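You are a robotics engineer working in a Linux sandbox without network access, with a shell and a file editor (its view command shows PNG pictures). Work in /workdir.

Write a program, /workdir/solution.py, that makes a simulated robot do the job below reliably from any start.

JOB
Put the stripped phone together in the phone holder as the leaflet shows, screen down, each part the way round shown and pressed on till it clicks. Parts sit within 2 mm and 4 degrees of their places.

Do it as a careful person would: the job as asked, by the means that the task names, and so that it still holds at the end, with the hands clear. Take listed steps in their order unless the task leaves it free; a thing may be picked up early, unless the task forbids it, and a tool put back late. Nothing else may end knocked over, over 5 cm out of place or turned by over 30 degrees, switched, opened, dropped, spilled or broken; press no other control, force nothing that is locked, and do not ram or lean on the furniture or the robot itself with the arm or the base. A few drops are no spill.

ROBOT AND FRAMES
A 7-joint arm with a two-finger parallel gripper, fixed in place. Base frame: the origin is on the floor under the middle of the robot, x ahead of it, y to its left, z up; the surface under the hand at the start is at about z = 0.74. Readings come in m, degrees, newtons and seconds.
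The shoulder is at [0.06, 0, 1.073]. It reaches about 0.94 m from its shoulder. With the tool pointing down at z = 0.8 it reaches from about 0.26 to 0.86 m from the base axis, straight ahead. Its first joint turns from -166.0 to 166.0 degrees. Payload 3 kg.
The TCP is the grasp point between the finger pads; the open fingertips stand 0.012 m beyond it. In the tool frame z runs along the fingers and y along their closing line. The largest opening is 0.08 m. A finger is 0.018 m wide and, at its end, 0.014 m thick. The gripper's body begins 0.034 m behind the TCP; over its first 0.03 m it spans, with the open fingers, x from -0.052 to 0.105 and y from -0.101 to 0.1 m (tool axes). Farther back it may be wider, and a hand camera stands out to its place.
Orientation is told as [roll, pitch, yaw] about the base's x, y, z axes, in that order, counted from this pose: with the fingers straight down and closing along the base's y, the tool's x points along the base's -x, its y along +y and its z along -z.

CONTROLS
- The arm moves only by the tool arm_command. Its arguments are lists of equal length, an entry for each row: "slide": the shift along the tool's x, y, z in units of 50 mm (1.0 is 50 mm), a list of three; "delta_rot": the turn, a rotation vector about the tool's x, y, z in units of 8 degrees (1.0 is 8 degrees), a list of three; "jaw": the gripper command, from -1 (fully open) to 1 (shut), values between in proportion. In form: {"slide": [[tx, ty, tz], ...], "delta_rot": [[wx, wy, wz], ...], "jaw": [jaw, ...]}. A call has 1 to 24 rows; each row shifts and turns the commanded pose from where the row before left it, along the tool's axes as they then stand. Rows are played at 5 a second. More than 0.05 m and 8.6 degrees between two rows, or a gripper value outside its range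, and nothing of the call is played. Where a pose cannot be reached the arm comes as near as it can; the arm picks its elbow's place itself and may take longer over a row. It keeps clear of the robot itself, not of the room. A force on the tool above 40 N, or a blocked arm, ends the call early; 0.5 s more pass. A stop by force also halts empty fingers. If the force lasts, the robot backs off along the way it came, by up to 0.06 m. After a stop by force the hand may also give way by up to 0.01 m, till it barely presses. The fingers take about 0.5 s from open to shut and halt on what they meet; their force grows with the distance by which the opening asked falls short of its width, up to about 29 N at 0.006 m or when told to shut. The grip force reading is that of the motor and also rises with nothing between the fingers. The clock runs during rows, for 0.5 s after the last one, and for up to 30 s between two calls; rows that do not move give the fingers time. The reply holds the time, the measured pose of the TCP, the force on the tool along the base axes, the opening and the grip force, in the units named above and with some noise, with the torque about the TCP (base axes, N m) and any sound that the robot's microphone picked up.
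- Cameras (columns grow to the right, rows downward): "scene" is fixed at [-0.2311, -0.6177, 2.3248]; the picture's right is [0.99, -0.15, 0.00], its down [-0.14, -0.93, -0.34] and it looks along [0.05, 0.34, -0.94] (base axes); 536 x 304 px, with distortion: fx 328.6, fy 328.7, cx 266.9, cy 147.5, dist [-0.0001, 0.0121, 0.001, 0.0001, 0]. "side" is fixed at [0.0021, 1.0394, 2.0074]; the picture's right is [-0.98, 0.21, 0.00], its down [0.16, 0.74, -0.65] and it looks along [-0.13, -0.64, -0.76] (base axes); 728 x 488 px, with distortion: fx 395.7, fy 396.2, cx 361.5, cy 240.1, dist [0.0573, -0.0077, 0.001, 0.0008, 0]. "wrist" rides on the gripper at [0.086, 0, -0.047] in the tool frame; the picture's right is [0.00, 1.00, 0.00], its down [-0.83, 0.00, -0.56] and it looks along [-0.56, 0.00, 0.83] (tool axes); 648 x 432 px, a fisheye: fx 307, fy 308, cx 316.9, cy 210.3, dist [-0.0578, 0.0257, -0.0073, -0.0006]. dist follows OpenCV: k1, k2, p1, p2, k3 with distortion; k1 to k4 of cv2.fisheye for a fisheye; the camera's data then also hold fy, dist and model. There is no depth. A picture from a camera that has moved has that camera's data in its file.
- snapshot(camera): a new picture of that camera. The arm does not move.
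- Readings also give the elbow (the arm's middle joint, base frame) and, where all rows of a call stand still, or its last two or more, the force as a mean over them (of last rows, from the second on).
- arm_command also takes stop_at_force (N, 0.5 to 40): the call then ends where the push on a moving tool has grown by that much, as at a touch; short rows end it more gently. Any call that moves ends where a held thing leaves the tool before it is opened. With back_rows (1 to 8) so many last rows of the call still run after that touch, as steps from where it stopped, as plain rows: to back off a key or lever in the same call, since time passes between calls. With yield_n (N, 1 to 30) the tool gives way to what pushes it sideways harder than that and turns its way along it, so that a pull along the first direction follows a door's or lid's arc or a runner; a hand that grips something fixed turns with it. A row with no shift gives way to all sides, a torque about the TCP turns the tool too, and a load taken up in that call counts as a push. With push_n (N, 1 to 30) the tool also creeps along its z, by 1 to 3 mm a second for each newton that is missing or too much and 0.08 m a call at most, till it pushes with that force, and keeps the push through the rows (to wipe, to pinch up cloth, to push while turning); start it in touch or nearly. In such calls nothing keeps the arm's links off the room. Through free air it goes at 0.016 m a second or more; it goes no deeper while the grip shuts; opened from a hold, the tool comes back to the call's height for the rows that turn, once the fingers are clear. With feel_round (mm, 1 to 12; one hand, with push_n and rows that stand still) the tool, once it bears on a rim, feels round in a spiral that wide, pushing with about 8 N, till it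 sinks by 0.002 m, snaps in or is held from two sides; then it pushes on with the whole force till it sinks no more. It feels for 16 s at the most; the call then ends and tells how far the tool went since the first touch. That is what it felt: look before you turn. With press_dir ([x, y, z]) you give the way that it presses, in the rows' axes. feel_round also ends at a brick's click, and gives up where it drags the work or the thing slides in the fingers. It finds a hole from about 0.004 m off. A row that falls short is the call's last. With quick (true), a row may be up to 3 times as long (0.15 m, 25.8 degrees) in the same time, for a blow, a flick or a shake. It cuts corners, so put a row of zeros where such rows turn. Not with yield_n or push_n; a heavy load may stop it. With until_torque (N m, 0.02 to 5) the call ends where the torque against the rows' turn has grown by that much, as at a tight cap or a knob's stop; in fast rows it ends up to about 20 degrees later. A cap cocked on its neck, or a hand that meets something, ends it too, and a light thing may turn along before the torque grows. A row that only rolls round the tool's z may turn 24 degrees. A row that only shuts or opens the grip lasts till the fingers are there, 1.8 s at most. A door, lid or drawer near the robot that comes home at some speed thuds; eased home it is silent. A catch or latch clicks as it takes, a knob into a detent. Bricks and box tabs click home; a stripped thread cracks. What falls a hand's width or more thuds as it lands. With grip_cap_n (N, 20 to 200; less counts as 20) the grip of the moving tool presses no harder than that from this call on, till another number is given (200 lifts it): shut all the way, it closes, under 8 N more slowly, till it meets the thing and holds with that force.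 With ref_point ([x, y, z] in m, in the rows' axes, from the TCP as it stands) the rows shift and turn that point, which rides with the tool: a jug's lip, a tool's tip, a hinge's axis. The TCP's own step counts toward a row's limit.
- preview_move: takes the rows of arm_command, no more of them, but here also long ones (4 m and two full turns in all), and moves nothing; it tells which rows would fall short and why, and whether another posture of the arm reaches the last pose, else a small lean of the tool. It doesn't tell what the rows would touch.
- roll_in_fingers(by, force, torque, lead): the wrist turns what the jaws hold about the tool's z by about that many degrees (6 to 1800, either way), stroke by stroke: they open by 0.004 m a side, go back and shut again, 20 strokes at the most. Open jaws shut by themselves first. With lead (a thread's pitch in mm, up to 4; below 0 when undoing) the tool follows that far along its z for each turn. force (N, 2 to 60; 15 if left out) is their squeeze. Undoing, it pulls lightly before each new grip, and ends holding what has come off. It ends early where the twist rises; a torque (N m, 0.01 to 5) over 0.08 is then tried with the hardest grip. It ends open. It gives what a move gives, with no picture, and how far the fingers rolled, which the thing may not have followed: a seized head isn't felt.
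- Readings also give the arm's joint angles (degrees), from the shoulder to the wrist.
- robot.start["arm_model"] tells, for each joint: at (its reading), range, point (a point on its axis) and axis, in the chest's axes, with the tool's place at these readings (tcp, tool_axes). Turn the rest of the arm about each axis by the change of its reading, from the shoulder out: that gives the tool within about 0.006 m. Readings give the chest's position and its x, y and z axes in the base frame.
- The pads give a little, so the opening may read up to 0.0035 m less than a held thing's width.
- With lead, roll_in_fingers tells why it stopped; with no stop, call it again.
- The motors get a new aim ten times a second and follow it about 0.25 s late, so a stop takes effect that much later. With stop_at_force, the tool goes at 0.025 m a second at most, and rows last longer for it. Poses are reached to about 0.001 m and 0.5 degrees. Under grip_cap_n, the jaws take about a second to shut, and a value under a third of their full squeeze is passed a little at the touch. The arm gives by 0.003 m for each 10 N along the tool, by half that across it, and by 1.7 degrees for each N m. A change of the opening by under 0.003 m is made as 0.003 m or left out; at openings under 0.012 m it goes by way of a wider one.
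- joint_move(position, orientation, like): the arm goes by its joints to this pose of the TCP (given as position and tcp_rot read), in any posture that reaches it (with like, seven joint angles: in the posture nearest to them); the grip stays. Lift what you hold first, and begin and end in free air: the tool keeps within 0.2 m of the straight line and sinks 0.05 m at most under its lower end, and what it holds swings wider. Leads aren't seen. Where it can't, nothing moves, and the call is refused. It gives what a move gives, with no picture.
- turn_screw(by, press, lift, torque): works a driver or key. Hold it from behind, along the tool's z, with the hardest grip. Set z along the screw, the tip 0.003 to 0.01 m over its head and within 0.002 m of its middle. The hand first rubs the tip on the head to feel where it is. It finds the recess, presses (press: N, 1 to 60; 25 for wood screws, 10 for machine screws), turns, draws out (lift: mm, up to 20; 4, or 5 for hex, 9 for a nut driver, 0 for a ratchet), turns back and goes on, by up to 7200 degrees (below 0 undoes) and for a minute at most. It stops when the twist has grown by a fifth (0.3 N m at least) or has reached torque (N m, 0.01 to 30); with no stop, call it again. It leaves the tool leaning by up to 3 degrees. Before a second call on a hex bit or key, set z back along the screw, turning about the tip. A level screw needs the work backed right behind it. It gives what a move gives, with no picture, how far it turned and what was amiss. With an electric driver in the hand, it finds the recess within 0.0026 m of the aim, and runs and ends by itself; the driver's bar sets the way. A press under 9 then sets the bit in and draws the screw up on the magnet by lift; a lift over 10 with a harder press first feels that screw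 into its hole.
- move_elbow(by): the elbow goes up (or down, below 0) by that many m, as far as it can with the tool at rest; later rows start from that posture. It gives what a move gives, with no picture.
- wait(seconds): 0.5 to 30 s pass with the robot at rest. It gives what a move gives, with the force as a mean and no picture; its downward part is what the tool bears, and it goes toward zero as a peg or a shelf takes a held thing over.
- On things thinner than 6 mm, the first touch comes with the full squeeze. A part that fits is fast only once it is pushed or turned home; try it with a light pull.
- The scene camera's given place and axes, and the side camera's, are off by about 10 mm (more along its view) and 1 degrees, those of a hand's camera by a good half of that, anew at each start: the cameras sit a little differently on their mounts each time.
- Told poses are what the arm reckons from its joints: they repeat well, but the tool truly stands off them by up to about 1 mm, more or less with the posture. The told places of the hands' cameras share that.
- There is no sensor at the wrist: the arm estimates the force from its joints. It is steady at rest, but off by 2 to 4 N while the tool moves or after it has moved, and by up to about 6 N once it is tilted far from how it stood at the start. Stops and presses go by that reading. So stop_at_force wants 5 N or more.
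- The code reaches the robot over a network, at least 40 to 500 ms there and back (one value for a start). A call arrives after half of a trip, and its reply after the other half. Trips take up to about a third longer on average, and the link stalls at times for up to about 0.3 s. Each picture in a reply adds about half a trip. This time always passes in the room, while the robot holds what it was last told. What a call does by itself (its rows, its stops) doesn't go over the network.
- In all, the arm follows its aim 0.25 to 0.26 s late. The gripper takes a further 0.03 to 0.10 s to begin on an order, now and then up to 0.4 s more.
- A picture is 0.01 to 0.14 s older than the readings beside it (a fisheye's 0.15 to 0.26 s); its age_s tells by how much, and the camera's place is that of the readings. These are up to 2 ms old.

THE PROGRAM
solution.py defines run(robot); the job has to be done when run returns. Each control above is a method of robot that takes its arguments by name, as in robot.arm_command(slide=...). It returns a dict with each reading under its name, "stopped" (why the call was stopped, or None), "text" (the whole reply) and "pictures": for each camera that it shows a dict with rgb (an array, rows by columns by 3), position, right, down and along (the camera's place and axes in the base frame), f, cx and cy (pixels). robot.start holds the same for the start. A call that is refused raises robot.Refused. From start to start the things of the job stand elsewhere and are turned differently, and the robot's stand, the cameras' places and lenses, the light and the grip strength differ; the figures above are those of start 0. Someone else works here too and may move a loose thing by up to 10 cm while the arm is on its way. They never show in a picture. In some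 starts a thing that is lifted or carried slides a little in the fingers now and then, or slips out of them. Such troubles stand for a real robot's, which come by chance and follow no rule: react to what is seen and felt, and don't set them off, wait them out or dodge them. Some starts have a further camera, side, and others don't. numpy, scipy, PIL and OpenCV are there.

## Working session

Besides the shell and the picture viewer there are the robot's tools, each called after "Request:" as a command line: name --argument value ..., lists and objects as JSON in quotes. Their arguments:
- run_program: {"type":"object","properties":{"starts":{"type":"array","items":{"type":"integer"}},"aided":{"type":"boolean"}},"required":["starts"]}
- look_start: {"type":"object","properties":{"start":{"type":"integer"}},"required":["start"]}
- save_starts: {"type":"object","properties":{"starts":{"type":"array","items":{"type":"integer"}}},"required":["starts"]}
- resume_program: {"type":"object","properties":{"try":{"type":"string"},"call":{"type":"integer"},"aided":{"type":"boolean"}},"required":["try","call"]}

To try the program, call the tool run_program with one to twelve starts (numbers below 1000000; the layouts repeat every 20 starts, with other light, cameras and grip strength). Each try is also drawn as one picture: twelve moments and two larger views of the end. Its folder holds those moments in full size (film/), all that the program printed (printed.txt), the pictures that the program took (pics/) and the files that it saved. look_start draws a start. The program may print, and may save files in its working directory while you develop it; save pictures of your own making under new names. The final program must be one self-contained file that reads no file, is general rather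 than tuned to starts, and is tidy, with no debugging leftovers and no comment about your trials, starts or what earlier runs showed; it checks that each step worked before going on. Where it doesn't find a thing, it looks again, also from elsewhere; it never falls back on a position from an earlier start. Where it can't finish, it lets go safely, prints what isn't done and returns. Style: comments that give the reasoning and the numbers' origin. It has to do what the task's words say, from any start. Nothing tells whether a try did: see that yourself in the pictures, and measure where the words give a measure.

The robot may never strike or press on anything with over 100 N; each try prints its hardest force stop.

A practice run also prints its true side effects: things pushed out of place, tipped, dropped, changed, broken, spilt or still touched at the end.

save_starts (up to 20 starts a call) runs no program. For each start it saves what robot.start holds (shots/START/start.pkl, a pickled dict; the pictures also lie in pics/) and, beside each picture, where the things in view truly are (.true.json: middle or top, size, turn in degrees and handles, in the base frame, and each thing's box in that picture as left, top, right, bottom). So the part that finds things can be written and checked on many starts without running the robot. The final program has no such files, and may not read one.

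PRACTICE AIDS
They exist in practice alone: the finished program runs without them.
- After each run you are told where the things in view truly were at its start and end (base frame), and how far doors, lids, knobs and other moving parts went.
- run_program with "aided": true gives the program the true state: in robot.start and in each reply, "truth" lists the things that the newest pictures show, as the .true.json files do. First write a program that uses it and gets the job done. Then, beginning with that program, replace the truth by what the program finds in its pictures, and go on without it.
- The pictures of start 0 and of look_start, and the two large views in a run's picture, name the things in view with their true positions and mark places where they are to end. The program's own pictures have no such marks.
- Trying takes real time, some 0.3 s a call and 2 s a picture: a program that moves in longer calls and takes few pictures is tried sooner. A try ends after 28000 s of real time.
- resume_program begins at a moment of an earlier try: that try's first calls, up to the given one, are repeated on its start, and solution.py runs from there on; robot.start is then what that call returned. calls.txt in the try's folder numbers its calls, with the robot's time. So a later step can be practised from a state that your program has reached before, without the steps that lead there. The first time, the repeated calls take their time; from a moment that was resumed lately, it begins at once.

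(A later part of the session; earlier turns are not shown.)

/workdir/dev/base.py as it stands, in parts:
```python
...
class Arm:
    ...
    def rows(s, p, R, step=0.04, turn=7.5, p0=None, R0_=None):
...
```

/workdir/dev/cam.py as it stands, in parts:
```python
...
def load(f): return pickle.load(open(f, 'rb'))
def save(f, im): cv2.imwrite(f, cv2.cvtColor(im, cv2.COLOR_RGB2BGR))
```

View /workdir/v/a.png

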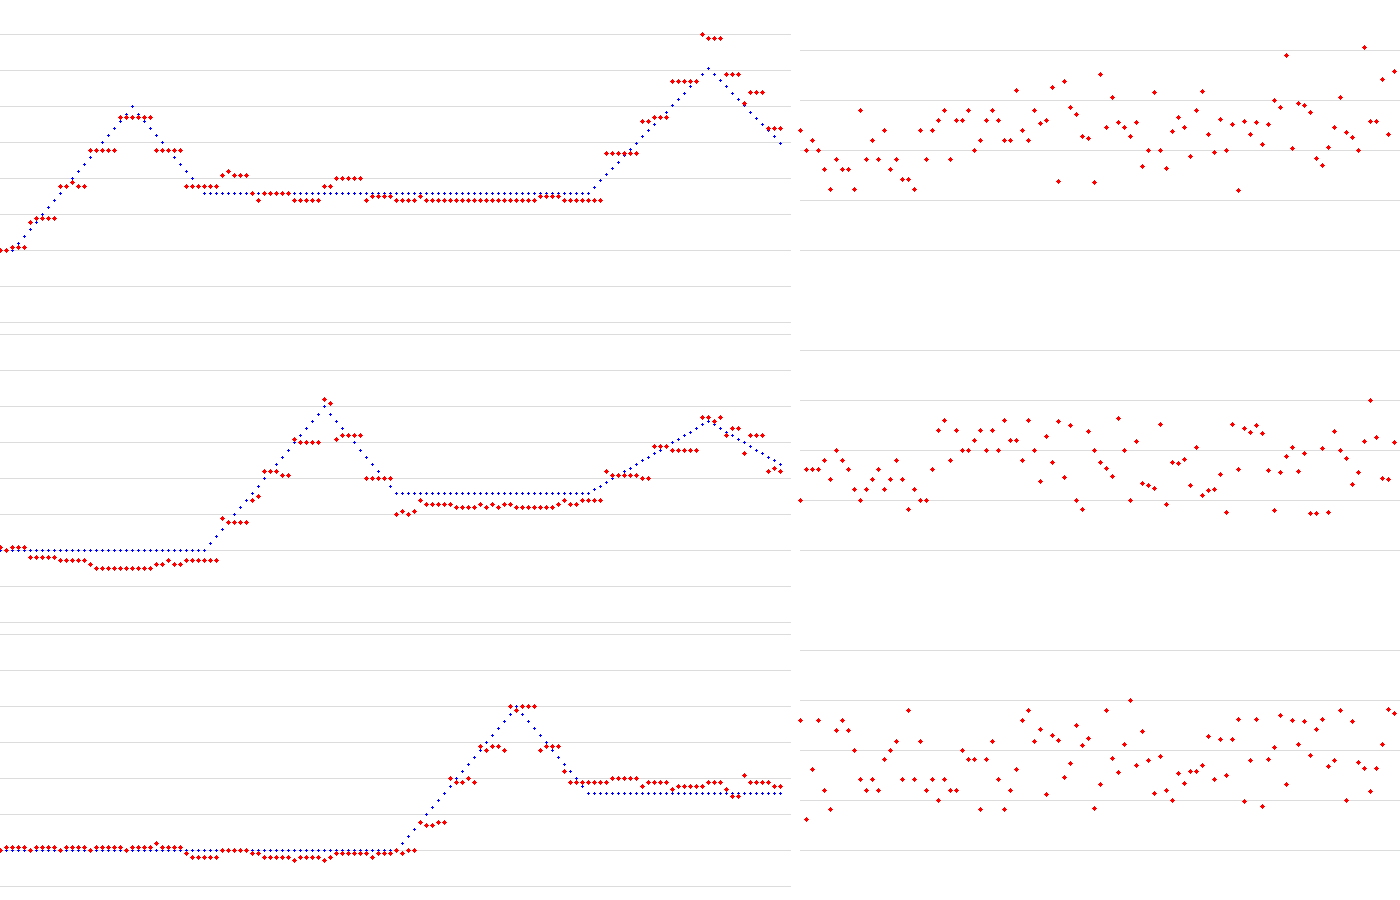

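```bash
cd /workdir; cat > dev/base2.py <<'E'
import numpy as np, cv2, pickle, json
from scipy.spatial.transform import Rotation as Rot
R0 = np.diag([-1.0, 1.0, -1.0])
CAM_T = np.array([86., 0, -47])
def rot_of(rpy): return Rot.from_euler('xyz', rpy, degrees=True).as_matrix() @ R0
def down(yaw, pitch=0, roll=0): return rot_of([roll, pitch, yaw])
def rz(y): return Rot.from_euler('z', y, degrees=True).as_matrix()
LOG = open('log.txt', 'w')
def log(*a): print(*a, file=LOG); LOG.flush()
class Arm:
    def __init__(s, robot):
        s.r = robot; s.last = robot.start; s.jaw = -1.0; s.cp = s.p; s.cR = s.R; s.n = 0
    @property
    def p(s): return np.array(s.last['position'], float) * 1e3
    @property
    def R(s): return rot_of(s.last['tcp_rot'])
    def brief(s):
        r = s.last
        extra = [l for l in r['text'].split('\n') if l.split(':')[0] not in ('t','position','tcp_rot','force','moment','grip_width','grip_force','joint angles','elbow','chest position','chest axes','stops so far') and not l.startswith('joints allow')]
        return '#%d %s %s cz%.1f F%s M%s w%.1f g%.1f %s' % (s.n, np.round(s.p, 1), r['tcp_rot'], s.cp[2], r['force'], r['moment'], r['grip_width'] * 1e3, r['grip_force'], ' | '.join(extra))
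    def go(s, p, R=None, step=40, turn=7.5, tail=0, free=True, **kw):
        p = np.array(p, float); R = s.cR if R is None else R
        while True:
            rv = Rot.from_matrix(s.cR.T @ R).as_rotvec()
            n = int(max(1, np.ceil(np.linalg.norm(p - s.cp) / step), np.ceil(np.degrees(np.linalg.norm(rv)) / turn)))
            m = min(n, 24 - tail); sl, dr = [], []; d = (p - s.cp) / n
            for i in range(m):
                sl.append((s.cR.T @ d / 50).tolist()); dr.append((np.degrees(rv) / n / 8).tolist())
                s.cR = s.cR @ Rot.from_rotvec(rv / n).as_matrix(); s.cp = s.cp + d
            if m == n: sl += [[0,0,0]] * tail; dr += [[0,0,0]] * tail
            s.last = s.r.arm_command(slide=sl, delta_rot=dr, jaw=[s.jaw] * len(sl), **kw); s.n += 1
            if s.last['stopped']: s.cp = s.p; s.cR = s.R; log('STOP', s.brief()); return s.last
            if m == n: break
        if free:
            s.cp = s.p + np.clip(s.cp - s.p, -0.55, 0.55)
            e = np.degrees(Rot.from_matrix(s.cR @ s.R.T).as_rotvec())
            s.cR = Rot.from_rotvec(np.radians(np.clip(e, -0.3, 0.3))).as_matrix() @ s.R
        return s.last
    def exact(s, p, R, tol=0.22, tries=14):
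        p = np.array(p, float)
        s.go(p, R, tail=1)
        for k in range(tries):
            if np.abs(s.p - p)[:2].max() < tol: break
            s.go(p + [0, 0, 6] + np.random.uniform(-2, 2, 3), R); s.go(p, R, tail=1)
    def width(s, w, n=3, **kw):
        s.jaw = 1 - w / 40
        s.last = s.r.arm_command(slide=[[0,0,0]] * n, delta_rot=[[0,0,0]] * n, jaw=[s.jaw] * n, **kw); s.n += 1
    def snap(s, name):
        r = s.r.snapshot(camera='wrist'); s.n += 1
        pickle.dump(dict(pic=r['pictures']['wrist'], position=s.last['position'], tcp_rot=s.last['tcp_rot'], truth=r.get('truth'), w=s.last['grip_width']), open(name + '.pkl', 'wb'))
        return r
E
cat > dev/ex5.py <<'E'
H = np.array([578.25, -85.63, 756.6]); HY = -90.12
# name: rest pose, seat (x,y,z), grip turn, width, tip height, top
PARTS = dict(
 frame=([455.94, -368.58, 751.2, -65.08], (0, 0, 0), 180, 57, -2, 3.5),
 hp=([452.52, 123.23, 751.3, -88.2], (-53.5, 17, 3.5), 90, 12.5, 2.0, 4.5),
 ear=([450.8, 165.33, 751.3, -88.2], (-53, 0, 3.5), 90, 8, 2.0, 4.2),
 coin=([449.5, 207.32, 751.3, -88.2], (-53, -17, 3.5), 90, 11, 2.0, 4.4),
 main=([531.93, 192.3, 751.1, -88.2], (-30, 0, 3.5), 180, 53, 0, 3.5),
 cam=([453.86, 81.34, 751.2, -88.2], (-36, 0, 4.7), 90, 11, 2.4, 6),
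 chg=([535.06, 107.4, 751.0, -88.2], (53, 0, 3.5), 180, 43.5, 0, 4.2),
 cov=([624.04, 190.81, 751.1, -88.2], (-37.7, 0, 5.3), 180, 56, 0.5, 4),
 spk=([627.01, 110.33, 751.0, -88.2], (53.3, 0, 3.5), 180, 53.4, 2.3, 6),
 bat=([539.07, -329.5, 751.3, -65.1], (16, 0, 3.5), 180, 53.4, 2.3, 5.2),
 shell=([622.36, -290.46, 751.1, -65.1], (0, 0, 3), 180, 60, 1, 8))
def truth(r, key):
    return [(t['name'], t['centre'], t.get('yaw'), t.get('tilt'), t.get('foot_top_z')) for t in r.get('truth') or [] if key in t['name']]
KEY = dict(frame='frame', hp='headphone', ear='earpiece', coin='coin', main='main', cam='square', chg='charging b', cov='inner', spk='loud', bat='battery', shell='shell')
def push(a, depth, n=4):
    for k in range(n):
        a.go(a.cp - [0, 0, depth], step=0.5, tail=2, free=False); log('  push', a.brief())
        if 'click' in a.last['text'] or a.last['force'][2] > 26 or a.last['stopped']: break
def do(a, name):
    rest, seat, turn, w, tip, top = PARTS[name]
    log('====', name)
    R = down(rest[3] + turn); g = np.array(rest[:3]) + [0, 0, 12 + tip]
    a.jaw = 1 - min(80, w + 12) / 40
    a.go(np.r_[a.cp[:2], 820]); a.go(np.r_[g[:2], 820], R); a.exact(g + [0, 0, 10], R); a.snap(name + '_0pre')
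    a.go(g, R, step=2, tail=1); log(a.brief())
    a.width(0, n=8, grip_cap_n=20); log('grip', a.brief()); gp = a.p; gR = a.R
    a.snap(name + '_1grip')
    a.go(g + [0, 0, 10], R, step=3); a.go(np.r_[g[:2], 800], R); log('lift', a.brief(), truth(a.snap(name + '_2lift'), KEY[name]))
    R = down(HY + turn); t = H + rz(HY) @ np.array(seat, float) + [0, 0, 12 + tip]
    t[:2] += (rz(HY - rest[3]) @ (gR @ np.diag([1, 0, 0]) @ gR.T @ (gp - g)))[:2]
    a.go(np.r_[t[:2], 800], R); a.go(t + [0, 0, 12], R); a.exact(t + [0, 0, 6], R); log('hover', a.brief(), 'seat tcp z %.1f' % (t[2] + gp[2] - g[2]), t.round(1)); a.snap(name + '_3hover')
    a.go(t + [0, 0, 2], R, step=1, tail=2, free=False); log('  ', a.brief())
    for k in range(10):
        a.go(a.cp - [0, 0, 1], step=0.5, tail=2, free=False); log('  down', a.brief())
        if 'click' in a.last['text'] or a.last['force'][2] > 12 or a.last['stopped']: break
    clicked = 'click' in a.last['text']
    a.snap(name + '_4down')
    a.go(np.r_[a.cp[:2], a.p[2]], step=2, free=False)
    a.width(w + 5, n=4); log('open', a.brief())
    a.go(a.cp + [0, 0, 25], step=5, tail=2); log('up', a.brief(), truth(a.snap(name + '_5up'), KEY[name]))
    if not clicked:
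        a.width(0.5, n=4)
        a.exact(np.r_[t[:2], H[2] + seat[2] + top + 12 + 5], R, tol=0.5)
        a.go(a.cp - [0, 0, 3], step=1)
        push(a, 1.5, 10)
        a.go(a.p + [0, 0, 25], step=5); a.width(60); log('up', a.brief(), truth(a.snap(name + '_6up'), KEY[name]))
def run(robot):
    a = Arm(robot)
    for n in ['frame', 'hp', 'ear', 'coin']: do(a, n)
E
cat dev/base2.py dev/ex5.py > solution.py
```

```text
(no output)
```

Request:
run_program --starts '[0]' --aided true

```text
start 0: the program ran to its end; ended at 260 s after 224 calls; force stops 1, the hardest at 40 N; side effects: none; picture: runs/007_start0/film.png
truly, at the start (base frame, m): phone frame middle [0.456, -0.368, 0.754], turned -65.0 degrees; coin motor middle [0.449, 0.208, 0.753], turned -88.0 degrees; grilled earpiece middle [0.451, 0.166, 0.753], turned -88.0 degrees; headphone module middle [0.452, 0.124, 0.753], turned -88.0 degrees; phone main board middle [0.532, 0.193, 0.753], turned -88.0 degrees; square camera middle [0.454, 0.082, 0.754], turned -88.0 degrees; narrow charging board middle [0.535, 0.108, 0.753], turned -88.0 degrees; inner cover middle [0.624, 0.191, 0.753], turned -88.0 degrees; long loudspeaker middle [0.627, 0.111, 0.754], turned -88.0 degrees; flat battery middle [0.539, -0.329, 0.754], turned -65.0 degrees; phone back shell middle [0.622, -0.29, 0.755], turned -65.0 degrees; large parts rest middle [0.539, -0.329, 0.749], turned -65.0 degrees; phone leaflet middle [0.849, -0.094, 0.873], turned -93.0 degrees; small parts rest middle [0.543, 0.148, 0.748], turned -88.0 degrees
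truly, at the end (base frame, m): phone frame middle [0.578, -0.085, 0.76], turned -90.0 degrees; coin motor middle [0.561, -0.032, 0.763], turned -89.0 degrees; grilled earpiece middle [0.578, -0.032, 0.763], turned -91.0 degrees; headphone module middle [0.595, -0.032, 0.763], turned -87.0 degrees; phone main board middle [0.532, 0.193, 0.753], turned -88.0 degrees; square camera middle [0.454, 0.082, 0.754], turned -88.0 degrees; narrow charging board middle [0.535, 0.108, 0.753], turned -88.0 degrees; inner cover middle [0.624, 0.191, 0.753], turned -88.0 degrees; long loudspeaker middle [0.627, 0.111, 0.754], turned -88.0 degrees; flat battery middle [0.539, -0.329, 0.754], turned -65.0 degrees; phone back shell middle [0.622, -0.29, 0.755], turned -65.0 degrees; small parts rest middle [0.543, 0.148, 0.748], turned -88.0 degrees; phone leaflet middle [0.849, -0.094, 0.873], turned -93.0 degrees; large parts rest middle [0.539, -0.329, 0.749], turned -65.0 degrees; small plug middle [0.553, 0.285, 0.744], turned -90.0 degrees; charging lead middle [0.454, 0.335, 0.742]
```

```bash
cd /workdir; cat runs/007_start0/log.txt
```

```text
==== frame
#21 [ 456.  -369.1  761.6] [0.1, 0.1, 114.9] cz761.2 F[-0.7, 0.3, 1.2] M[0.01, -0.14, 0.16] w69.0 g0.0 
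grip #22 [ 456.  -369.1  761.5] [0.1, 0.1, 114.9] cz761.2 F[-1.0, 0.0, 1.3] M[0.04, -0.2, 0.18] w56.3 g17.6 mean force: [-0.82, 0.11, 1.24]
lift #25 [ 455.2 -369.   800. ] [0.1, 0.1, 114.9] cz800.0 F[1.6, 0.3, -1.5] M[0.02, 0.16, 0.0] w56.3 g17.4  [('phone frame', [0.455, -0.368, 0.792], -65.0, 0, [0.789, 0.795])]
hover #39 [578.2 -86.2 772.7] [0.1, 0.0, 89.7] cz772.6 F[-0.1, -0.9, -0.3] M[0.19, -0.03, 0.12] w56.3 g17.2  seat tcp z 766.9 [578.2 -86.1 766.6]
   #41 [578.3 -85.9 768.9] [0.1, 0.1, 89.7] cz768.6 F[-0.3, -1.1, 0.3] M[0.26, 0.0, 0.11] w56.3 g17.2 mean force: [-0.41, -1.07, 0.36]
  down #42 [578.4 -86.1 767.9] [0.1, 0.1, 89.7] cz767.6 F[-0.1, -0.8, 0.4] M[0.29, 0.05, 0.11] w56.3 g17.2 mean force: [-0.03, -0.74, 0.45]
  down #43 [578.4 -86.1 767.4] [0.0, 0.1, 89.7] cz766.6 F[-0.3, -0.7, 1.8] M[0.23, 0.0, 0.05] w56.3 g17.2 mean force: [-0.29, -0.7, 1.83]
  down #44 [578.4 -86.1 767.4] [0.0, 0.1, 89.7] cz765.6 F[-0.6, -0.8, 3.2] M[0.25, -0.01, 0.07] w56.3 g17.3 mean force: [-0.52, -0.72, 3.2]
  down #45 [578.3 -86.3 767.2] [-0.1, 0.1, 89.7] cz764.6 F[-1.8, -0.5, 5.4] M[0.25, -0.05, 0.08] w56.3 g17.2 mean force: [-1.64, -0.53, 5.57]
  down #46 [578.3 -86.3 767.2] [-0.2, 0.1, 89.7] cz763.6 F[-2.9, -0.3, 7.9] M[0.25, -0.06, 0.07] w56.3 g17.8 mean force: [-2.83, -0.32, 7.92]
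  down #47 [578.3 -86.3 767.2] [-0.2, 0.1, 89.8] cz762.6 F[-3.8, -0.3, 10.3] M[0.26, -0.05, 0.09] w56.3 g17.0 mean force: [-3.79, -0.16, 10.42]
  down #48 [578.3 -86.3 767.2] [-0.2, 0.1, 89.8] cz761.6 F[-4.7, -0.1, 13.0] M[0.27, -0.04, 0.07] w56.3 g17.3 mean force: [-4.78, 0.0, 12.81]
open #51 [578.3 -86.3 767.3] [0.1, 0.1, 89.7] cz767.2 F[0.1, -0.8, 0.5] M[0.23, 0.02, 0.06] w62.2 g0.1 mean force: [0.2, -0.81, 0.6]
up #52 [578.4 -86.2 792.9] [0.1, 0.1, 89.7] cz792.4 F[0.0, -0.1, -1.9] M[0.08, 0.02, 0.04] w62.2 g0.1 mean force: [0.08, -0.09, -1.87] [('phone frame', [0.578, -0.085, 0.76], -90.0, 0, [0.757, 0.763])]
  push #57 [578.4 -86.4 773.1] [0.1, 0.1, 89.7] cz772.6 F[-2.2, 0.9, 0.8] M[-0.02, -0.19, 0.03] w0.0 g2.4 mean force: [-2.19, 0.85, 0.68]
  push #58 [578.4 -86.4 772.8] [0.1, 0.1, 89.7] cz771.1 F[-2.8, 1.1, 3.5] M[0.0, -0.18, 0.07] w0.0 g2.6 mean force: [-2.89, 1.1, 3.63]
  push #59 [578.5 -86.4 772.8] [0.0, 0.1, 89.7] cz769.6 F[-4.7, 1.2, 8.4] M[0.01, -0.16, 0.07] w0.0 g2.8 mean force: [-4.74, 1.36, 8.25]
  push #60 [578.5 -86.5 772.7] [0.0, 0.1, 89.7] cz768.1 F[-5.6, 1.4, 10.6] M[0.01, -0.14, 0.09] w0.0 g2.4 mean force: [-5.73, 1.48, 10.73]
  push #61 [578.5 -86.5 772.7] [0.0, 0.1, 89.7] cz766.6 F[-7.6, 1.8, 15.3] M[0.01, -0.12, 0.06] w0.0 g2.2 mean force: [-7.66, 1.81, 15.49]
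  push #62 [578.5 -86.5 772.6] [0.0, 0.1, 89.7] cz765.1 F[-8.5, 2.1, 17.7] M[0.01, -0.11, 0.06] w0.0 g2.4 mean force: [-8.62, 1.96, 17.81]
  push #63 [578.5 -86.5 772.6] [0.0, 0.1, 89.7] cz763.6 F[-10.3, 2.2, 22.5] M[0.01, -0.08, 0.05] w0.0 g2.6 mean force: [-10.52, 2.26, 22.58]
  push #64 [578.4 -86.4 772.5] [0.0, 0.1, 89.7] cz762.1 F[-11.4, 2.4, 24.9] M[0.01, -0.08, 0.06] w0.0 g2.4 mean force: [-11.44, 2.41, 24.93]
  push #65 [578.4 -86.4 772.5] [-0.1, 0.1, 89.7] cz760.6 F[-13.5, 2.7, 29.5] M[0.04, -0.08, 0.04] w0.0 g3.2 mean force: [-13.39, 2.72, 29.67]
up #67 [578.5 -86.3 797.6] [0.1, 0.1, 89.7] cz797.5 F[0.7, 0.2, -0.8] M[-0.06, 0.04, -0.05] w60.0 g0.0 mean force: [0.71, 0.23, -0.87] [('phone frame', [0.578, -0.085, 0.76], -90.0, 0, [0.757, 0.763])]
==== hp
#85 [452.9 124.1 765.3] [-0.1, -0.1, 1.7] cz765.3 F[-0.3, 0.6, 2.7] M[0.02, 0.09, 0.13] w26.0 g0.1 
grip #86 [452.9 123.2 765.2] [0.0, -0.1, 1.7] cz765.3 F[-0.1, 0.8, 2.0] M[0.02, 0.06, 0.03] w11.8 g17.7 mean force: [-0.05, 0.88, 2.0]
lift #89 [452.6 122.8 799.9] [-0.1, -0.1, 1.7] cz800.0 F[0.9, -0.1, -1.3] M[0.22, 0.15, 0.05] w11.8 g17.7  [('headphone module', [0.449, 0.123, 0.789], -92.0, 14, [0.785, 0.793])]
hover #97 [595.6 -32.3 780.3] [0.0, 0.0, -0.1] cz780.1 F[-0.1, 1.5, -0.5] M[-0.14, 0.0, 0.14] w11.8 g17.2  seat tcp z 774.0 [595.7 -32.2 774.1]
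   #99 [595.8 -32.2 776.4] [0.0, 0.0, -0.1] cz776.1 F[0.1, 0.6, 0.2] M[0.09, -0.01, 0.25] w11.8 g17.7 mean force: [0.15, 0.69, 0.18]
  down #100 [595.8 -32.3 775.8] [0.0, 0.0, -0.1] cz775.1 F[0.5, 0.5, 1.8] M[0.09, -0.01, 0.23] w11.8 g17.6 mean force: [0.37, 0.53, 1.76]
  down #101 [595.9 -32.2 775.4] [0.0, 0.0, -0.1] cz774.1 F[-0.5, 0.8, 4.7] M[0.1, 0.03, 0.22] w11.7 g17.0 mean force: [-0.65, 0.75, 4.7]
  down #102 [595.6 -31.9 774.6] [0.0, 0.0, -0.1] cz773.1 F[-0.8, 0.7, 4.9] M[0.15, 0.03, 0.22] w11.5 g16.5 mean force: [-0.9, 0.73, 4.91]
  down #103 [595.6 -31.9 774.4] [0.0, 0.0, -0.1] cz772.1 F[-1.0, 0.4, 5.9] M[0.16, 0.01, 0.2] w11.5 g16.5 mean force: [-1.01, 0.52, 5.86]
  down #104 [595.7 -31.9 774.3] [0.1, 0.0, -0.1] cz771.1 F[-1.7, 0.7, 8.1] M[0.15, 0.06, 0.22] w11.5 g17.3 mean force: [-1.77, 0.62, 8.18]
  down #105 [595.8 -31.9 774.1] [0.1, 0.0, -0.1] cz770.1 F[-2.7, 0.5, 10.6] M[0.18, 0.08, 0.23] w11.5 g16.4 mean force: [-2.73, 0.62, 10.62]
  down #106 [595.8 -31.8 774.1] [0.1, 0.0, -0.1] cz769.1 F[-3.8, 0.8, 13.4] M[0.14, 0.11, 0.22] w11.5 g16.0 mean force: [-3.8, 0.79, 13.25]
open #109 [595.7 -31.9 774.5] [0.0, 0.0, -0.1] cz774.1 F[0.3, 0.4, 0.9] M[0.14, -0.01, 0.21] w17.5 g0.1 mean force: [0.21, 0.46, 0.99]
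up #110 [595.6 -32.3 799.1] [0.0, 0.0, -0.1] cz799.1 F[-0.1, -0.3, -0.9] M[0.14, -0.01, 0.03] w17.5 g0.0 mean force: [-0.08, -0.28, -0.94] [('headphone module', [0.593, -0.032, 0.764], -87.0, 2, [0.762, 0.767])]
  push #115 [596.  -32.7 778.2] [0.0, 0.0, -0.1] cz777.2 F[-2.4, -1.3, 5.7] M[0.14, -0.07, 0.11] w0.0 g11.0 mean force: [-2.26, -1.29, 5.62]
  push #116 [596.  -32.7 778.1] [0.0, 0.0, -0.1] cz775.7 F[-2.5, -0.1, 7.1] M[0.19, -0.07, 0.12] w0.0 g10.7 mean force: [-2.49, -0.15, 6.99]
  push #117 [596.4 -32.9 776.9] [0.0, -0.1, -0.1] cz774.2 F[-2.6, 0.0, 9.2] M[0.13, -0.07, 0.08] w0.0 g10.7 mean force: [-2.75, 0.03, 9.05] | heard: snap
  push #118 [596.4 -32.9 776.8] [0.1, 0.0, -0.1] cz772.7 F[-4.3, 0.1, 11.6] M[0.16, -0.06, 0.09] w0.0 g10.8 mean force: [-4.14, 0.18, 11.59]
  push #119 [596.5 -33.  776.8] [0.1, 0.0, -0.1] cz771.2 F[-8.0, -0.2, 19.9] M[0.14, 0.02, 0.08] w0.0 g11.5 mean force: [-6.59, 0.24, 16.47]
  push #120 [596.4 -32.9 776.8] [0.0, -0.2, -0.2] cz769.7 F[-2.0, -1.0, 12.3] M[0.18, -0.03, 0.16] w0.0 g11.4 mean force: [-4.6, -1.78, 17.16]
  push #121 [596.5 -33.  776.8] [0.1, -0.2, -0.1] cz768.2 F[-6.3, 0.1, 21.7] M[0.09, 0.02, 0.17] w0.0 g10.8 mean force: [-6.23, 0.18, 21.69]
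  push #122 [596.5 -33.  776.8] [0.1, -0.2, -0.1] cz766.7 F[-7.0, 0.2, 23.9] M[0.1, 0.05, 0.17] w0.0 g10.9 mean force: [-7.01, 0.19, 23.98]
  push #123 [596.6 -33.  776.7] [0.1, -0.2, -0.1] cz765.2 F[-9.0, 0.3, 28.7] M[0.12, 0.08, 0.17] w0.0 g11.0 mean force: [-8.91, 0.37, 28.7]
up #125 [596.3 -33.3 801.9] [0.0, 0.0, -0.1] cz801.7 F[0.8, 0.7, -0.5] M[0.02, 0.14, 0.06] w60.1 g0.0 mean force: [0.82, 0.71, -0.36] [('headphone module', [0.595, -0.032, 0.763], -87.0, 0, [0.761, 0.765])]
==== ear
#139 [451.  165.2 765.5] [-0.1, 0.1, 1.6] cz765.3 F[0.4, 1.6, 2.1] M[-0.01, 0.05, 0.11] w19.9 g0.1 
grip #140 [451.  165.2 765.6] [-0.1, 0.1, 1.6] cz765.3 F[0.3, 1.7, 1.8] M[-0.03, 0.05, 0.12] w6.9 g24.9 mean force: [0.36, 1.73, 1.98]
lift #143 [450.1 165.3 800.1] [-0.1, 0.1, 1.7] cz800.0 F[0.0, 1.6, -1.9] M[-0.11, -0.04, 0.06] w6.9 g24.5  [('grilled earpiece', [0.449, 0.165, 0.789], -88.0, 3, [0.787, 0.792])]
hover #151 [578.4 -32.7 780.3] [0.0, 0.1, -0.4] cz780.1 F[0.6, 1.0, 1.2] M[0.01, 0.06, 0.1] w6.9 g24.0  seat tcp z 774.4 [578.6 -32.6 774.1]
   #153 [578.5 -33.  776.3] [0.1, 0.1, -0.4] cz776.1 F[0.0, 1.3, 1.1] M[-0.04, -0.06, 0.12] w6.9 g24.5 mean force: [0.02, 1.19, 1.13]
  down #154 [578.7 -32.8 775.3] [0.1, 0.1, -0.4] cz775.1 F[0.2, 0.9, 0.7] M[-0.03, -0.06, 0.14] w6.9 g24.8 mean force: [0.1, 0.82, 0.83]
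  down #155 [578.9 -32.6 774.9] [0.1, 0.1, -0.4] cz774.1 F[0.8, 1.2, 2.5] M[-0.04, -0.05, 0.15] w6.9 g24.4 mean force: [0.43, 1.18, 2.36]
  down #156 [578.8 -32.5 774.4] [0.1, 0.0, -0.4] cz773.1 F[-0.5, 1.1, 5.7] M[0.0, -0.08, 0.16] w6.9 g24.2 mean force: [-0.44, 0.89, 5.35] | heard: snap
  down #157 [578.9 -32.6 774.4] [0.1, 0.0, -0.4] cz772.1 F[-0.2, 0.9, 5.8] M[0.0, -0.08, 0.15] w6.9 g24.5 mean force: [-0.27, 0.88, 5.74]
  down #158 [578.9 -32.6 774.3] [0.1, 0.0, -0.4] cz771.1 F[-1.7, 0.8, 8.6] M[0.01, -0.08, 0.15] w6.9 g24.5 mean force: [-1.71, 0.78, 8.86]
  down #159 [578.9 -32.6 774.3] [0.1, 0.0, -0.4] cz770.1 F[-2.4, 1.0, 11.3] M[0.0, -0.02, 0.16] w6.9 g24.6 mean force: [-2.64, 0.91, 11.33]
  down #160 [578.9 -32.6 774.3] [0.1, 0.0, -0.4] cz769.1 F[-3.9, 1.2, 13.7] M[-0.02, -0.06, 0.15] w6.9 g24.1 mean force: [-3.59, 0.96, 13.76]
open #163 [578.8 -32.8 774.7] [0.1, 0.1, -0.4] cz774.3 F[0.2, 0.1, 2.8] M[-0.01, -0.04, 0.15] w12.7 g0.1 mean force: [0.21, 0.19, 3.0]
up #164 [578.3 -32.6 799.3] [0.0, 0.1, -0.4] cz799.3 F[0.3, 0.6, -2.4] M[0.06, 0.03, 0.0] w12.9 g0.0 mean force: [0.41, 0.58, -2.24] [('grilled earpiece', [0.578, -0.032, 0.764], -91.0, 0, [0.762, 0.766])]
  push #169 [578.7 -32.7 778. ] [0.1, 0.1, -0.4] cz776.8 F[0.1, 0.4, 4.0] M[0.09, -0.03, 0.15] w0.0 g7.1 mean force: [0.1, 0.59, 3.98]
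  push #170 [578.7 -32.9 776.8] [0.1, 0.1, -0.4] cz775.3 F[-0.6, 0.6, 7.9] M[0.06, 0.07, 0.13] w0.0 g6.9 mean force: [-0.73, 0.74, 8.05] | heard: snap
  push #171 [578.7 -32.9 776.8] [0.1, 0.1, -0.4] cz773.8 F[-1.8, 0.7, 10.4] M[0.05, 0.05, 0.12] w0.0 g6.9 mean force: [-1.6, 0.82, 10.38]
  push #172 [578.7 -32.9 776.7] [0.1, 0.1, -0.4] cz772.3 F[-2.5, 0.7, 12.9] M[0.08, 0.08, 0.11] w0.0 g6.8 mean force: [-2.55, 0.93, 12.79]
  push #173 [578.8 -32.9 776.6] [0.1, 0.1, -0.4] cz770.8 F[-5.4, 0.7, 20.4] M[0.04, 0.14, 0.11] w0.0 g7.4 mean force: [-4.5, 0.96, 18.04]
  push #174 [578.8 -33.  776.6] [0.1, 0.0, -0.4] cz769.3 F[-5.5, 1.1, 20.3] M[0.04, 0.13, 0.11] w0.0 g6.9 mean force: [-5.38, 1.09, 20.32]
  push #175 [578.8 -33.  776.6] [0.1, 0.0, -0.4] cz767.8 F[-7.2, 1.1, 25.0] M[0.07, 0.16, 0.11] w0.0 g7.5 mean force: [-7.22, 1.2, 25.02]
  push #176 [578.8 -33.  776.6] [0.1, 0.0, -0.4] cz766.3 F[-8.1, 1.3, 27.4] M[0.05, 0.17, 0.11] w0.0 g7.4 mean force: [-8.12, 1.24, 27.48]
up #178 [578.4 -32.7 801.6] [0.1, 0.1, -0.4] cz801.6 F[0.1, 1.8, 0.8] M[-0.16, -0.04, 0.1] w60.0 g0.1 mean force: [0.0, 1.78, 0.77] [('grilled earpiece', [0.578, -0.032, 0.763], -91.0, 0, [0.761, 0.765])]
==== coin
#186 [449.5 207.7 765.4] [-0.1, 0.0, 1.7] cz765.3 F[1.3, 0.0, 0.6] M[0.09, 0.08, 0.15] w22.1 g0.0 
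grip #187 [449.5 207.8 765.1] [-0.1, 0.0, 1.7] cz765.3 F[1.5, -0.3, 1.2] M[0.09, 0.1, 0.19] w9.6 g18.8 mean force: [1.36, -0.23, 1.08]
lift #190 [449.  207.9 799.6] [-0.1, 0.0, 1.7] cz800.0 F[0.3, 0.5, -1.2] M[0.07, 0.1, 0.07] w9.6 g18.6  [('coin motor', [0.449, 0.208, 0.788], -88.0, 0, [0.785, 0.79])]
hover #196 [561.5 -32.6 780.2] [-0.3, 0.1, 0.0] cz780.1 F[0.7, -0.2, -0.1] M[0.15, -0.04, 0.06] w9.6 g18.6  seat tcp z 773.9 [561.4 -32.6 774.1]
   #198 [561.6 -32.4 776.4] [-0.3, 0.1, 0.0] cz776.1 F[0.0, -1.3, 0.9] M[0.19, -0.02, 0.12] w9.6 g18.5 mean force: [0.12, -1.12, 0.88]
  down #199 [561.4 -32.5 775.1] [-0.2, 0.1, 0.0] cz775.1 F[0.7, -1.1, 0.6] M[0.19, 0.01, 0.1] w9.6 g18.6 mean force: [0.77, -1.15, 0.73] | heard: snap
  down #200 [561.5 -32.5 775. ] [-0.3, 0.1, 0.0] cz774.1 F[0.6, -0.5, 3.6] M[0.27, 0.02, 0.1] w9.6 g18.7 mean force: [0.41, -1.12, 3.24]
  down #201 [561.6 -32.5 775. ] [-0.2, 0.1, 0.0] cz773.1 F[-0.1, -2.0, 5.9] M[0.1, 0.02, 0.1] w9.6 g18.2 mean force: [-0.3, -0.91, 5.99]
  down #202 [561.7 -32.3 774.9] [-0.3, 0.0, 0.0] cz772.1 F[-1.1, -0.8, 8.5] M[0.16, 0.02, 0.09] w9.6 g18.4 mean force: [-1.11, -0.79, 8.43]
  down #203 [561.9 -32.3 774.6] [-0.3, 0.0, 0.0] cz771.1 F[-1.6, -1.0, 10.3] M[0.15, 0.05, 0.11] w9.6 g18.7 mean force: [-1.7, -1.0, 10.3]
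  down #204 [561.9 -32.3 774.6] [-0.3, 0.0, 0.0] cz770.1 F[-2.2, -0.9, 11.1] M[0.14, 0.03, 0.11] w9.6 g19.0 mean force: [-2.16, -0.92, 11.13]
  down #205 [561.9 -32.3 774.5] [-0.3, -0.1, 0.0] cz769.1 F[-0.6, -1.2, 12.7] M[0.18, 0.02, 0.08] w9.6 g18.3 mean force: [-0.62, -1.17, 12.63]
open #208 [561.5 -32.  774.7] [-0.2, 0.1, 0.0] cz774.5 F[0.6, 0.2, 0.6] M[0.23, 0.02, 0.11] w15.8 g0.5 mean force: [0.44, -0.34, 0.7]
up #209 [561.1 -32.4 798.9] [-0.2, 0.1, 0.0] cz799.5 F[-0.8, 0.2, 1.3] M[0.09, -0.11, 0.08] w15.6 g0.0 mean force: [-0.65, 0.12, 1.22] [('coin motor', [0.561, -0.032, 0.763], -89.0, 0, [0.761, 0.765])]
  push #214 [561.5 -32.1 777.6] [-0.2, 0.1, 0.0] cz777.0 F[1.1, -1.0, 2.1] M[0.23, 0.12, 0.1] w0.0 g22.6 mean force: [1.18, -0.92, 2.12]
  push #215 [561.7 -32.1 777.2] [-0.2, 0.1, 0.0] cz775.5 F[0.0, -0.4, 6.9] M[0.2, 0.12, 0.07] w0.0 g22.7 mean force: [-0.11, -0.53, 7.12]
  push #216 [561.9 -32.  777.2] [-0.2, 0.1, 0.0] cz774.0 F[-0.7, -0.5, 9.3] M[0.21, 0.13, 0.08] w0.0 g22.2 mean force: [-0.75, -0.47, 9.43]
  push #217 [562.  -32.  777.1] [-0.2, 0.0, 0.0] cz772.5 F[0.9, -0.8, 11.0] M[0.19, 0.11, 0.08] w0.0 g23.0 mean force: [0.78, -0.74, 11.09]
  push #218 [562.1 -32.  776.9] [-0.2, -0.1, 0.0] cz771.0 F[-0.8, -0.6, 15.9] M[0.21, 0.17, 0.08] w0.0 g22.4 mean force: [-0.89, -0.57, 15.89]
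  push #219 [562.1 -32.1 776.8] [-0.2, -0.1, 0.0] cz769.5 F[-1.6, 1.3, 18.6] M[0.22, 0.17, 0.07] w0.0 g23.3 mean force: [-1.68, 1.33, 18.49]
  push #220 [562.1 -32.  776.7] [-0.2, -0.1, 0.0] cz768.0 F[-3.6, -0.3, 23.3] M[0.19, 0.19, 0.07] w0.0 g23.0 mean force: [-3.81, -0.43, 23.53]
STOP #221 [561.7 -32.1 778. ] [-0.2, -0.1, 0.0] cz778.0 F[-0.2, -0.4, 1.3] M[0.03, -0.15, 0.1] w3.7 g0.0 mean force: [-5.3, 1.67, 27.03] | stopped in row 5: the force on the tool passed its limit at 40 N (the readings are from after the stop); the commanded pose is now the measured one
  push #221 [561.7 -32.1 778. ] [-0.2, -0.1, 0.0] cz778.0 F[-0.2, -0.4, 1.3] M[0.03, -0.15, 0.1] w3.7 g0.0 mean force: [-5.3, 1.67, 27.03] | stopped in row 5: the force on the tool passed its limit at 40 N (the readings are from after the stop); the commanded pose is now the measured one
up #223 [562.2 -32.4 801.4] [-0.2, -0.1, 0.0] cz802.0 F[1.8, 0.5, -1.6] M[0.05, 0.16, -0.01] w59.5 g0.1 mean force: [1.59, 0.39, -1.6] [('coin motor', [0.561, -0.032, 0.763], -89.0, 0, [0.761, 0.765])]
```

```bash
cd /workdir; cat > dev/sheet.py <<'E'
import sys, glob, os; sys.path.insert(0,'dev')
from cam import *
d=sys.argv[1]; rows=[]; box=[int(v) for v in os.environ.get('BOX','250,385,250,350').split(',')]; k=float(os.environ.get('K',2.2))
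for n in sys.argv[2:]:
    r=[]
    for f in sorted(glob.glob(f'{d}/{n}_*.pkl'))[:7]:
        im=cv2.resize(load(f)['pic']['rgb'][box[2]:box[3],box[0]:box[1]],None,fx=k,fy=k,interpolation=cv2.INTER_CUBIC)
        im=(255*(im/255.)**0.65).astype(np.uint8); cv2.putText(im,os.path.basename(f)[:-4],(3,12),0,0.45,(255,0,0),1); r.append(im)
    rows.append(np.hstack(r))
W=max(r.shape[1] for r in rows)
save('v/a.png',np.vstack([np.pad(r,((0,0),(0,W-r.shape[1]),(0,0))) for r in rows]))
E
BOX=272,372,250,350 K=2.7 python3 dev/sheet.py runs/007_start0 hp ear coin
```

```text
(no output)
```

View /workdir/v/a.png

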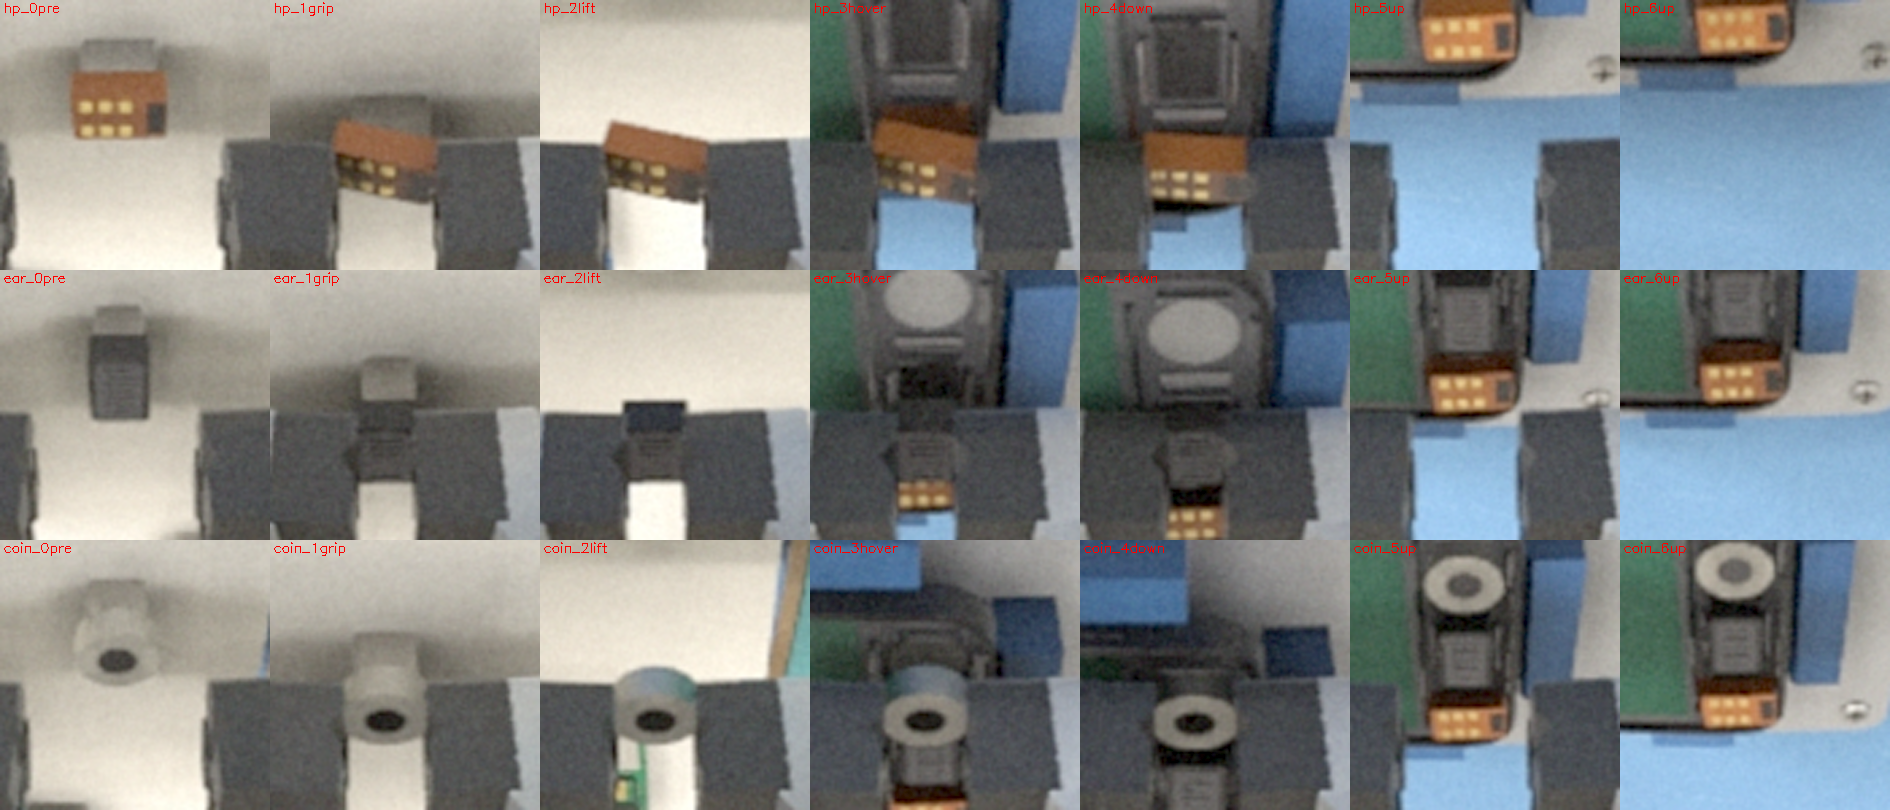

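```bash
cd /workdir; cat > dev/ex5.py <<'E'
H = np.array([578.25, -85.63, 760.7]); HY = -90.12
# name: rest pose, seat (x,y,z over floor), grip turn, width, tip height, top, press points
PARTS = dict(
 frame=([455.94, -368.58, 751.2, -65.08], (0, 0, -3.7), 180, 57, -2, 3.7, []),
 hp=([452.52, 123.23, 751.3, -88.2], (-53.5, 17, 0), 90, 12.5, 0.3, 4.5, [(0,0)]),
 ear=([450.8, 165.33, 751.3, -88.2], (-53, 0, 0), 90, 8, 0.3, 4.2, [(0,0)]),
 coin=([449.5, 207.32, 751.3, -88.2], (-53, -17, 0), 90, 11, 0.3, 4.4, [(0,0)]),
 main=([531.93, 192.3, 751.1, -88.2], (-30, 0, 0), 180, 53, -1, 3.5, [(2,0)]),
 cam=([453.86, 81.34, 751.2, -88.2], (-36, 0, 1.2), 180, 11, 0.8, 6, [(0,0)]),
 chg=([535.06, 107.4, 751.0, -88.2], (53, 0, 0), 180, 43.5, -1, 4.2, [(0,0)]),
 cov=([624.04, 190.81, 751.1, -88.2], (-37.7, 0, 1.7), 180, 56, 0.3, 4, [(0,0)]),
 spk=([627.01, 110.33, 751.0, -88.2], (53.3, 0, 0), 180, 53.4, 1.5, 6, [(0,0)]),
 bat=([539.07, -329.5, 751.3, -65.1], (16, 0, 0), 180, 53.4, 1.0, 5.2, [(0,0)]),
 shell=([622.36, -290.46, 751.1, -65.1], (0, 0, -1), 180, 60, 1, 8, [(0,0)]))
def truth(r, key):
    return [(t['centre'], t.get('yaw'), t.get('tilt'), t.get('foot_top_z')) for t in r.get('truth') or [] if key in t['name']]
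KEY = dict(frame='frame', hp='headphone', ear='earpiece', coin='coin', main='main', cam='square', chg='charging b', cov='inner', spk='loud', bat='battery', shell='shell')
def descend(a, by, limit, n, stop_snap=False):
    s = ''
    for k in range(n):
        a.go(a.cp - [0, 0, by], step=0.5, tail=2, free=False)
        h = [l for l in a.last['text'].split('\n') if l.startswith('heard')]
        s += '%.1f:%.0fN%s ' % (a.p[2] - 12 - H[2], a.last['force'][2], h or '')
        if (stop_snap and h) or a.last['force'][2] > limit or a.last['stopped']: break
    log('   ', s, '| xy', np.round(rz(-HY) @ (a.p - H), 1)[:2])
def do(a, name, off=(0, 0, 0)):
    rest, seat, turn, w, tip, top, presses = PARTS[name]
    log('====', name, 'call', a.n)
    R = down(rest[3] + turn); g = np.array(rest[:3]) + [0, 0, 12 + tip]
    a.jaw = 1 - min(80, w + 8) / 40
    a.go(np.r_[a.cp[:2], 820]); a.go(np.r_[g[:2], 820], R); a.exact(g + [0, 0, 8], R); a.snap(name + '_0pre')
    a.go(g, R, step=2, tail=1)
    a.width(0, n=8, grip_cap_n=20); gp = a.p; gR = a.R; log('grip', (gR.T @ (gp - g)).round(1), a.last['grip_width'], a.last['grip_force'])
    a.snap(name + '_1grip')
    a.go(g + [0, 0, 10], R, step=3); a.go(np.r_[g[:2], 800], R); log('lift', a.p.round(1), truth(a.snap(name + '_2lift'), KEY[name]))
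    R = down(HY + turn + off[2]); t = H + rz(HY) @ (np.array(seat, float) + [off[0], off[1], 0]) + [0, 0, 12 + tip + gp[2] - g[2]]
    t[:2] += (rz(HY - rest[3]) @ (gR @ np.diag([1, 0, 0]) @ gR.T @ (gp - g)))[:2]
    a.go(np.r_[t[:2], 800], R); a.go(t + [0, 0, 12], R); a.exact(t + [0, 0, 7], R); log('hover; tip at seat %.1f' % (t[2] - 12 - H[2])); a.snap(name + '_3hover')
    a.go(t + [0, 0, 4.5], R, step=1, tail=2, free=False)
    descend(a, 1, 4, 10)
    a.snap(name + '_4down')
    a.width(w + 4, n=4)
    if 'heard' in a.last['text']: log(a.brief())
    a.go(a.p + [0, 0, 25], step=5, tail=2); log('up', truth(a.snap(name + '_5up'), KEY[name]))
    for q in presses:
        a.width(0, n=4)
        a.exact(H + rz(HY) @ (np.array(seat, float) + [q[0], q[1], top + 12 + 5]), R, tol=0.6)
        a.go(a.cp - [0, 0, 2], step=1)
        descend(a, 1.0, 22, 16, True)
        a.go(a.p + [0, 0, 25], step=5); a.width(60); log('up', truth(a.snap(name + '_6up'), KEY[name]))
def run(robot):
    a = Arm(robot)
    for n in PARTS: do(a, n)
E
cat dev/base2.py dev/ex5.py > solution.py
```

```text
(no output)
```

Request:
run_program --starts '[0]' --aided true

```text
start 0: the program ran to its end; ended at 548 s after 501 calls; force stops 0; side effects: none; picture: runs/008_start0/film.png
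truly, at the start (base frame, m): phone frame middle [0.456, -0.368, 0.754], turned -65.0 degrees; coin motor middle [0.449, 0.208, 0.753], turned -88.0 degrees; grilled earpiece middle [0.451, 0.166, 0.753], turned -88.0 degrees; headphone module middle [0.452, 0.124, 0.753], turned -88.0 degrees; phone main board middle [0.532, 0.193, 0.753], turned -88.0 degrees; square camera middle [0.454, 0.082, 0.754], turned -88.0 degrees; narrow charging board middle [0.535, 0.108, 0.753], turned -88.0 degrees; inner cover middle [0.624, 0.191, 0.753], turned -88.0 degrees; long loudspeaker middle [0.627, 0.111, 0.754], turned -88.0 degrees; flat battery middle [0.539, -0.329, 0.754], turned -65.0 degrees; phone back shell middle [0.622, -0.29, 0.755], turned -65.0 degrees; large parts rest middle [0.539, -0.329, 0.749], turned -65.0 degrees; phone leaflet middle [0.849, -0.094, 0.873], turned -93.0 degrees; small parts rest middle [0.543, 0.148, 0.748], turned -88.0 degrees
truly, at the end (base frame, m): phone frame middle [0.578, -0.085, 0.76], turned -90.0 degrees; phone main board middle [0.578, -0.055, 0.762], turned -90.0 degrees; square camera middle [0.578, -0.049, 0.765], turned -91.0 degrees; narrow charging board middle [0.578, -0.138, 0.763], turned -90.0 degrees; inner cover middle [0.578, -0.048, 0.765], turned -90.0 degrees; long loudspeaker middle [0.578, -0.139, 0.764], turned -90.0 degrees; flat battery middle [0.578, -0.101, 0.763], turned -90.0 degrees; phone back shell middle [0.579, -0.085, 0.765], turned -90.0 degrees; small parts rest middle [0.543, 0.148, 0.748], turned -88.0 degrees; large parts rest middle [0.539, -0.329, 0.749], turned -65.0 degrees; phone leaflet middle [0.849, -0.094, 0.873], turned -93.0 degrees; small plug middle [0.553, 0.285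, 0.744], turned -90.0 degrees; worn thumb stick middle [0.648, -0.495, 0.753], turned -90.0 degrees; blue phone middle [0.696, 0.33, 0.769], turned -90.0 degrees; charging lead middle [0.454, 0.335, 0.742]
```

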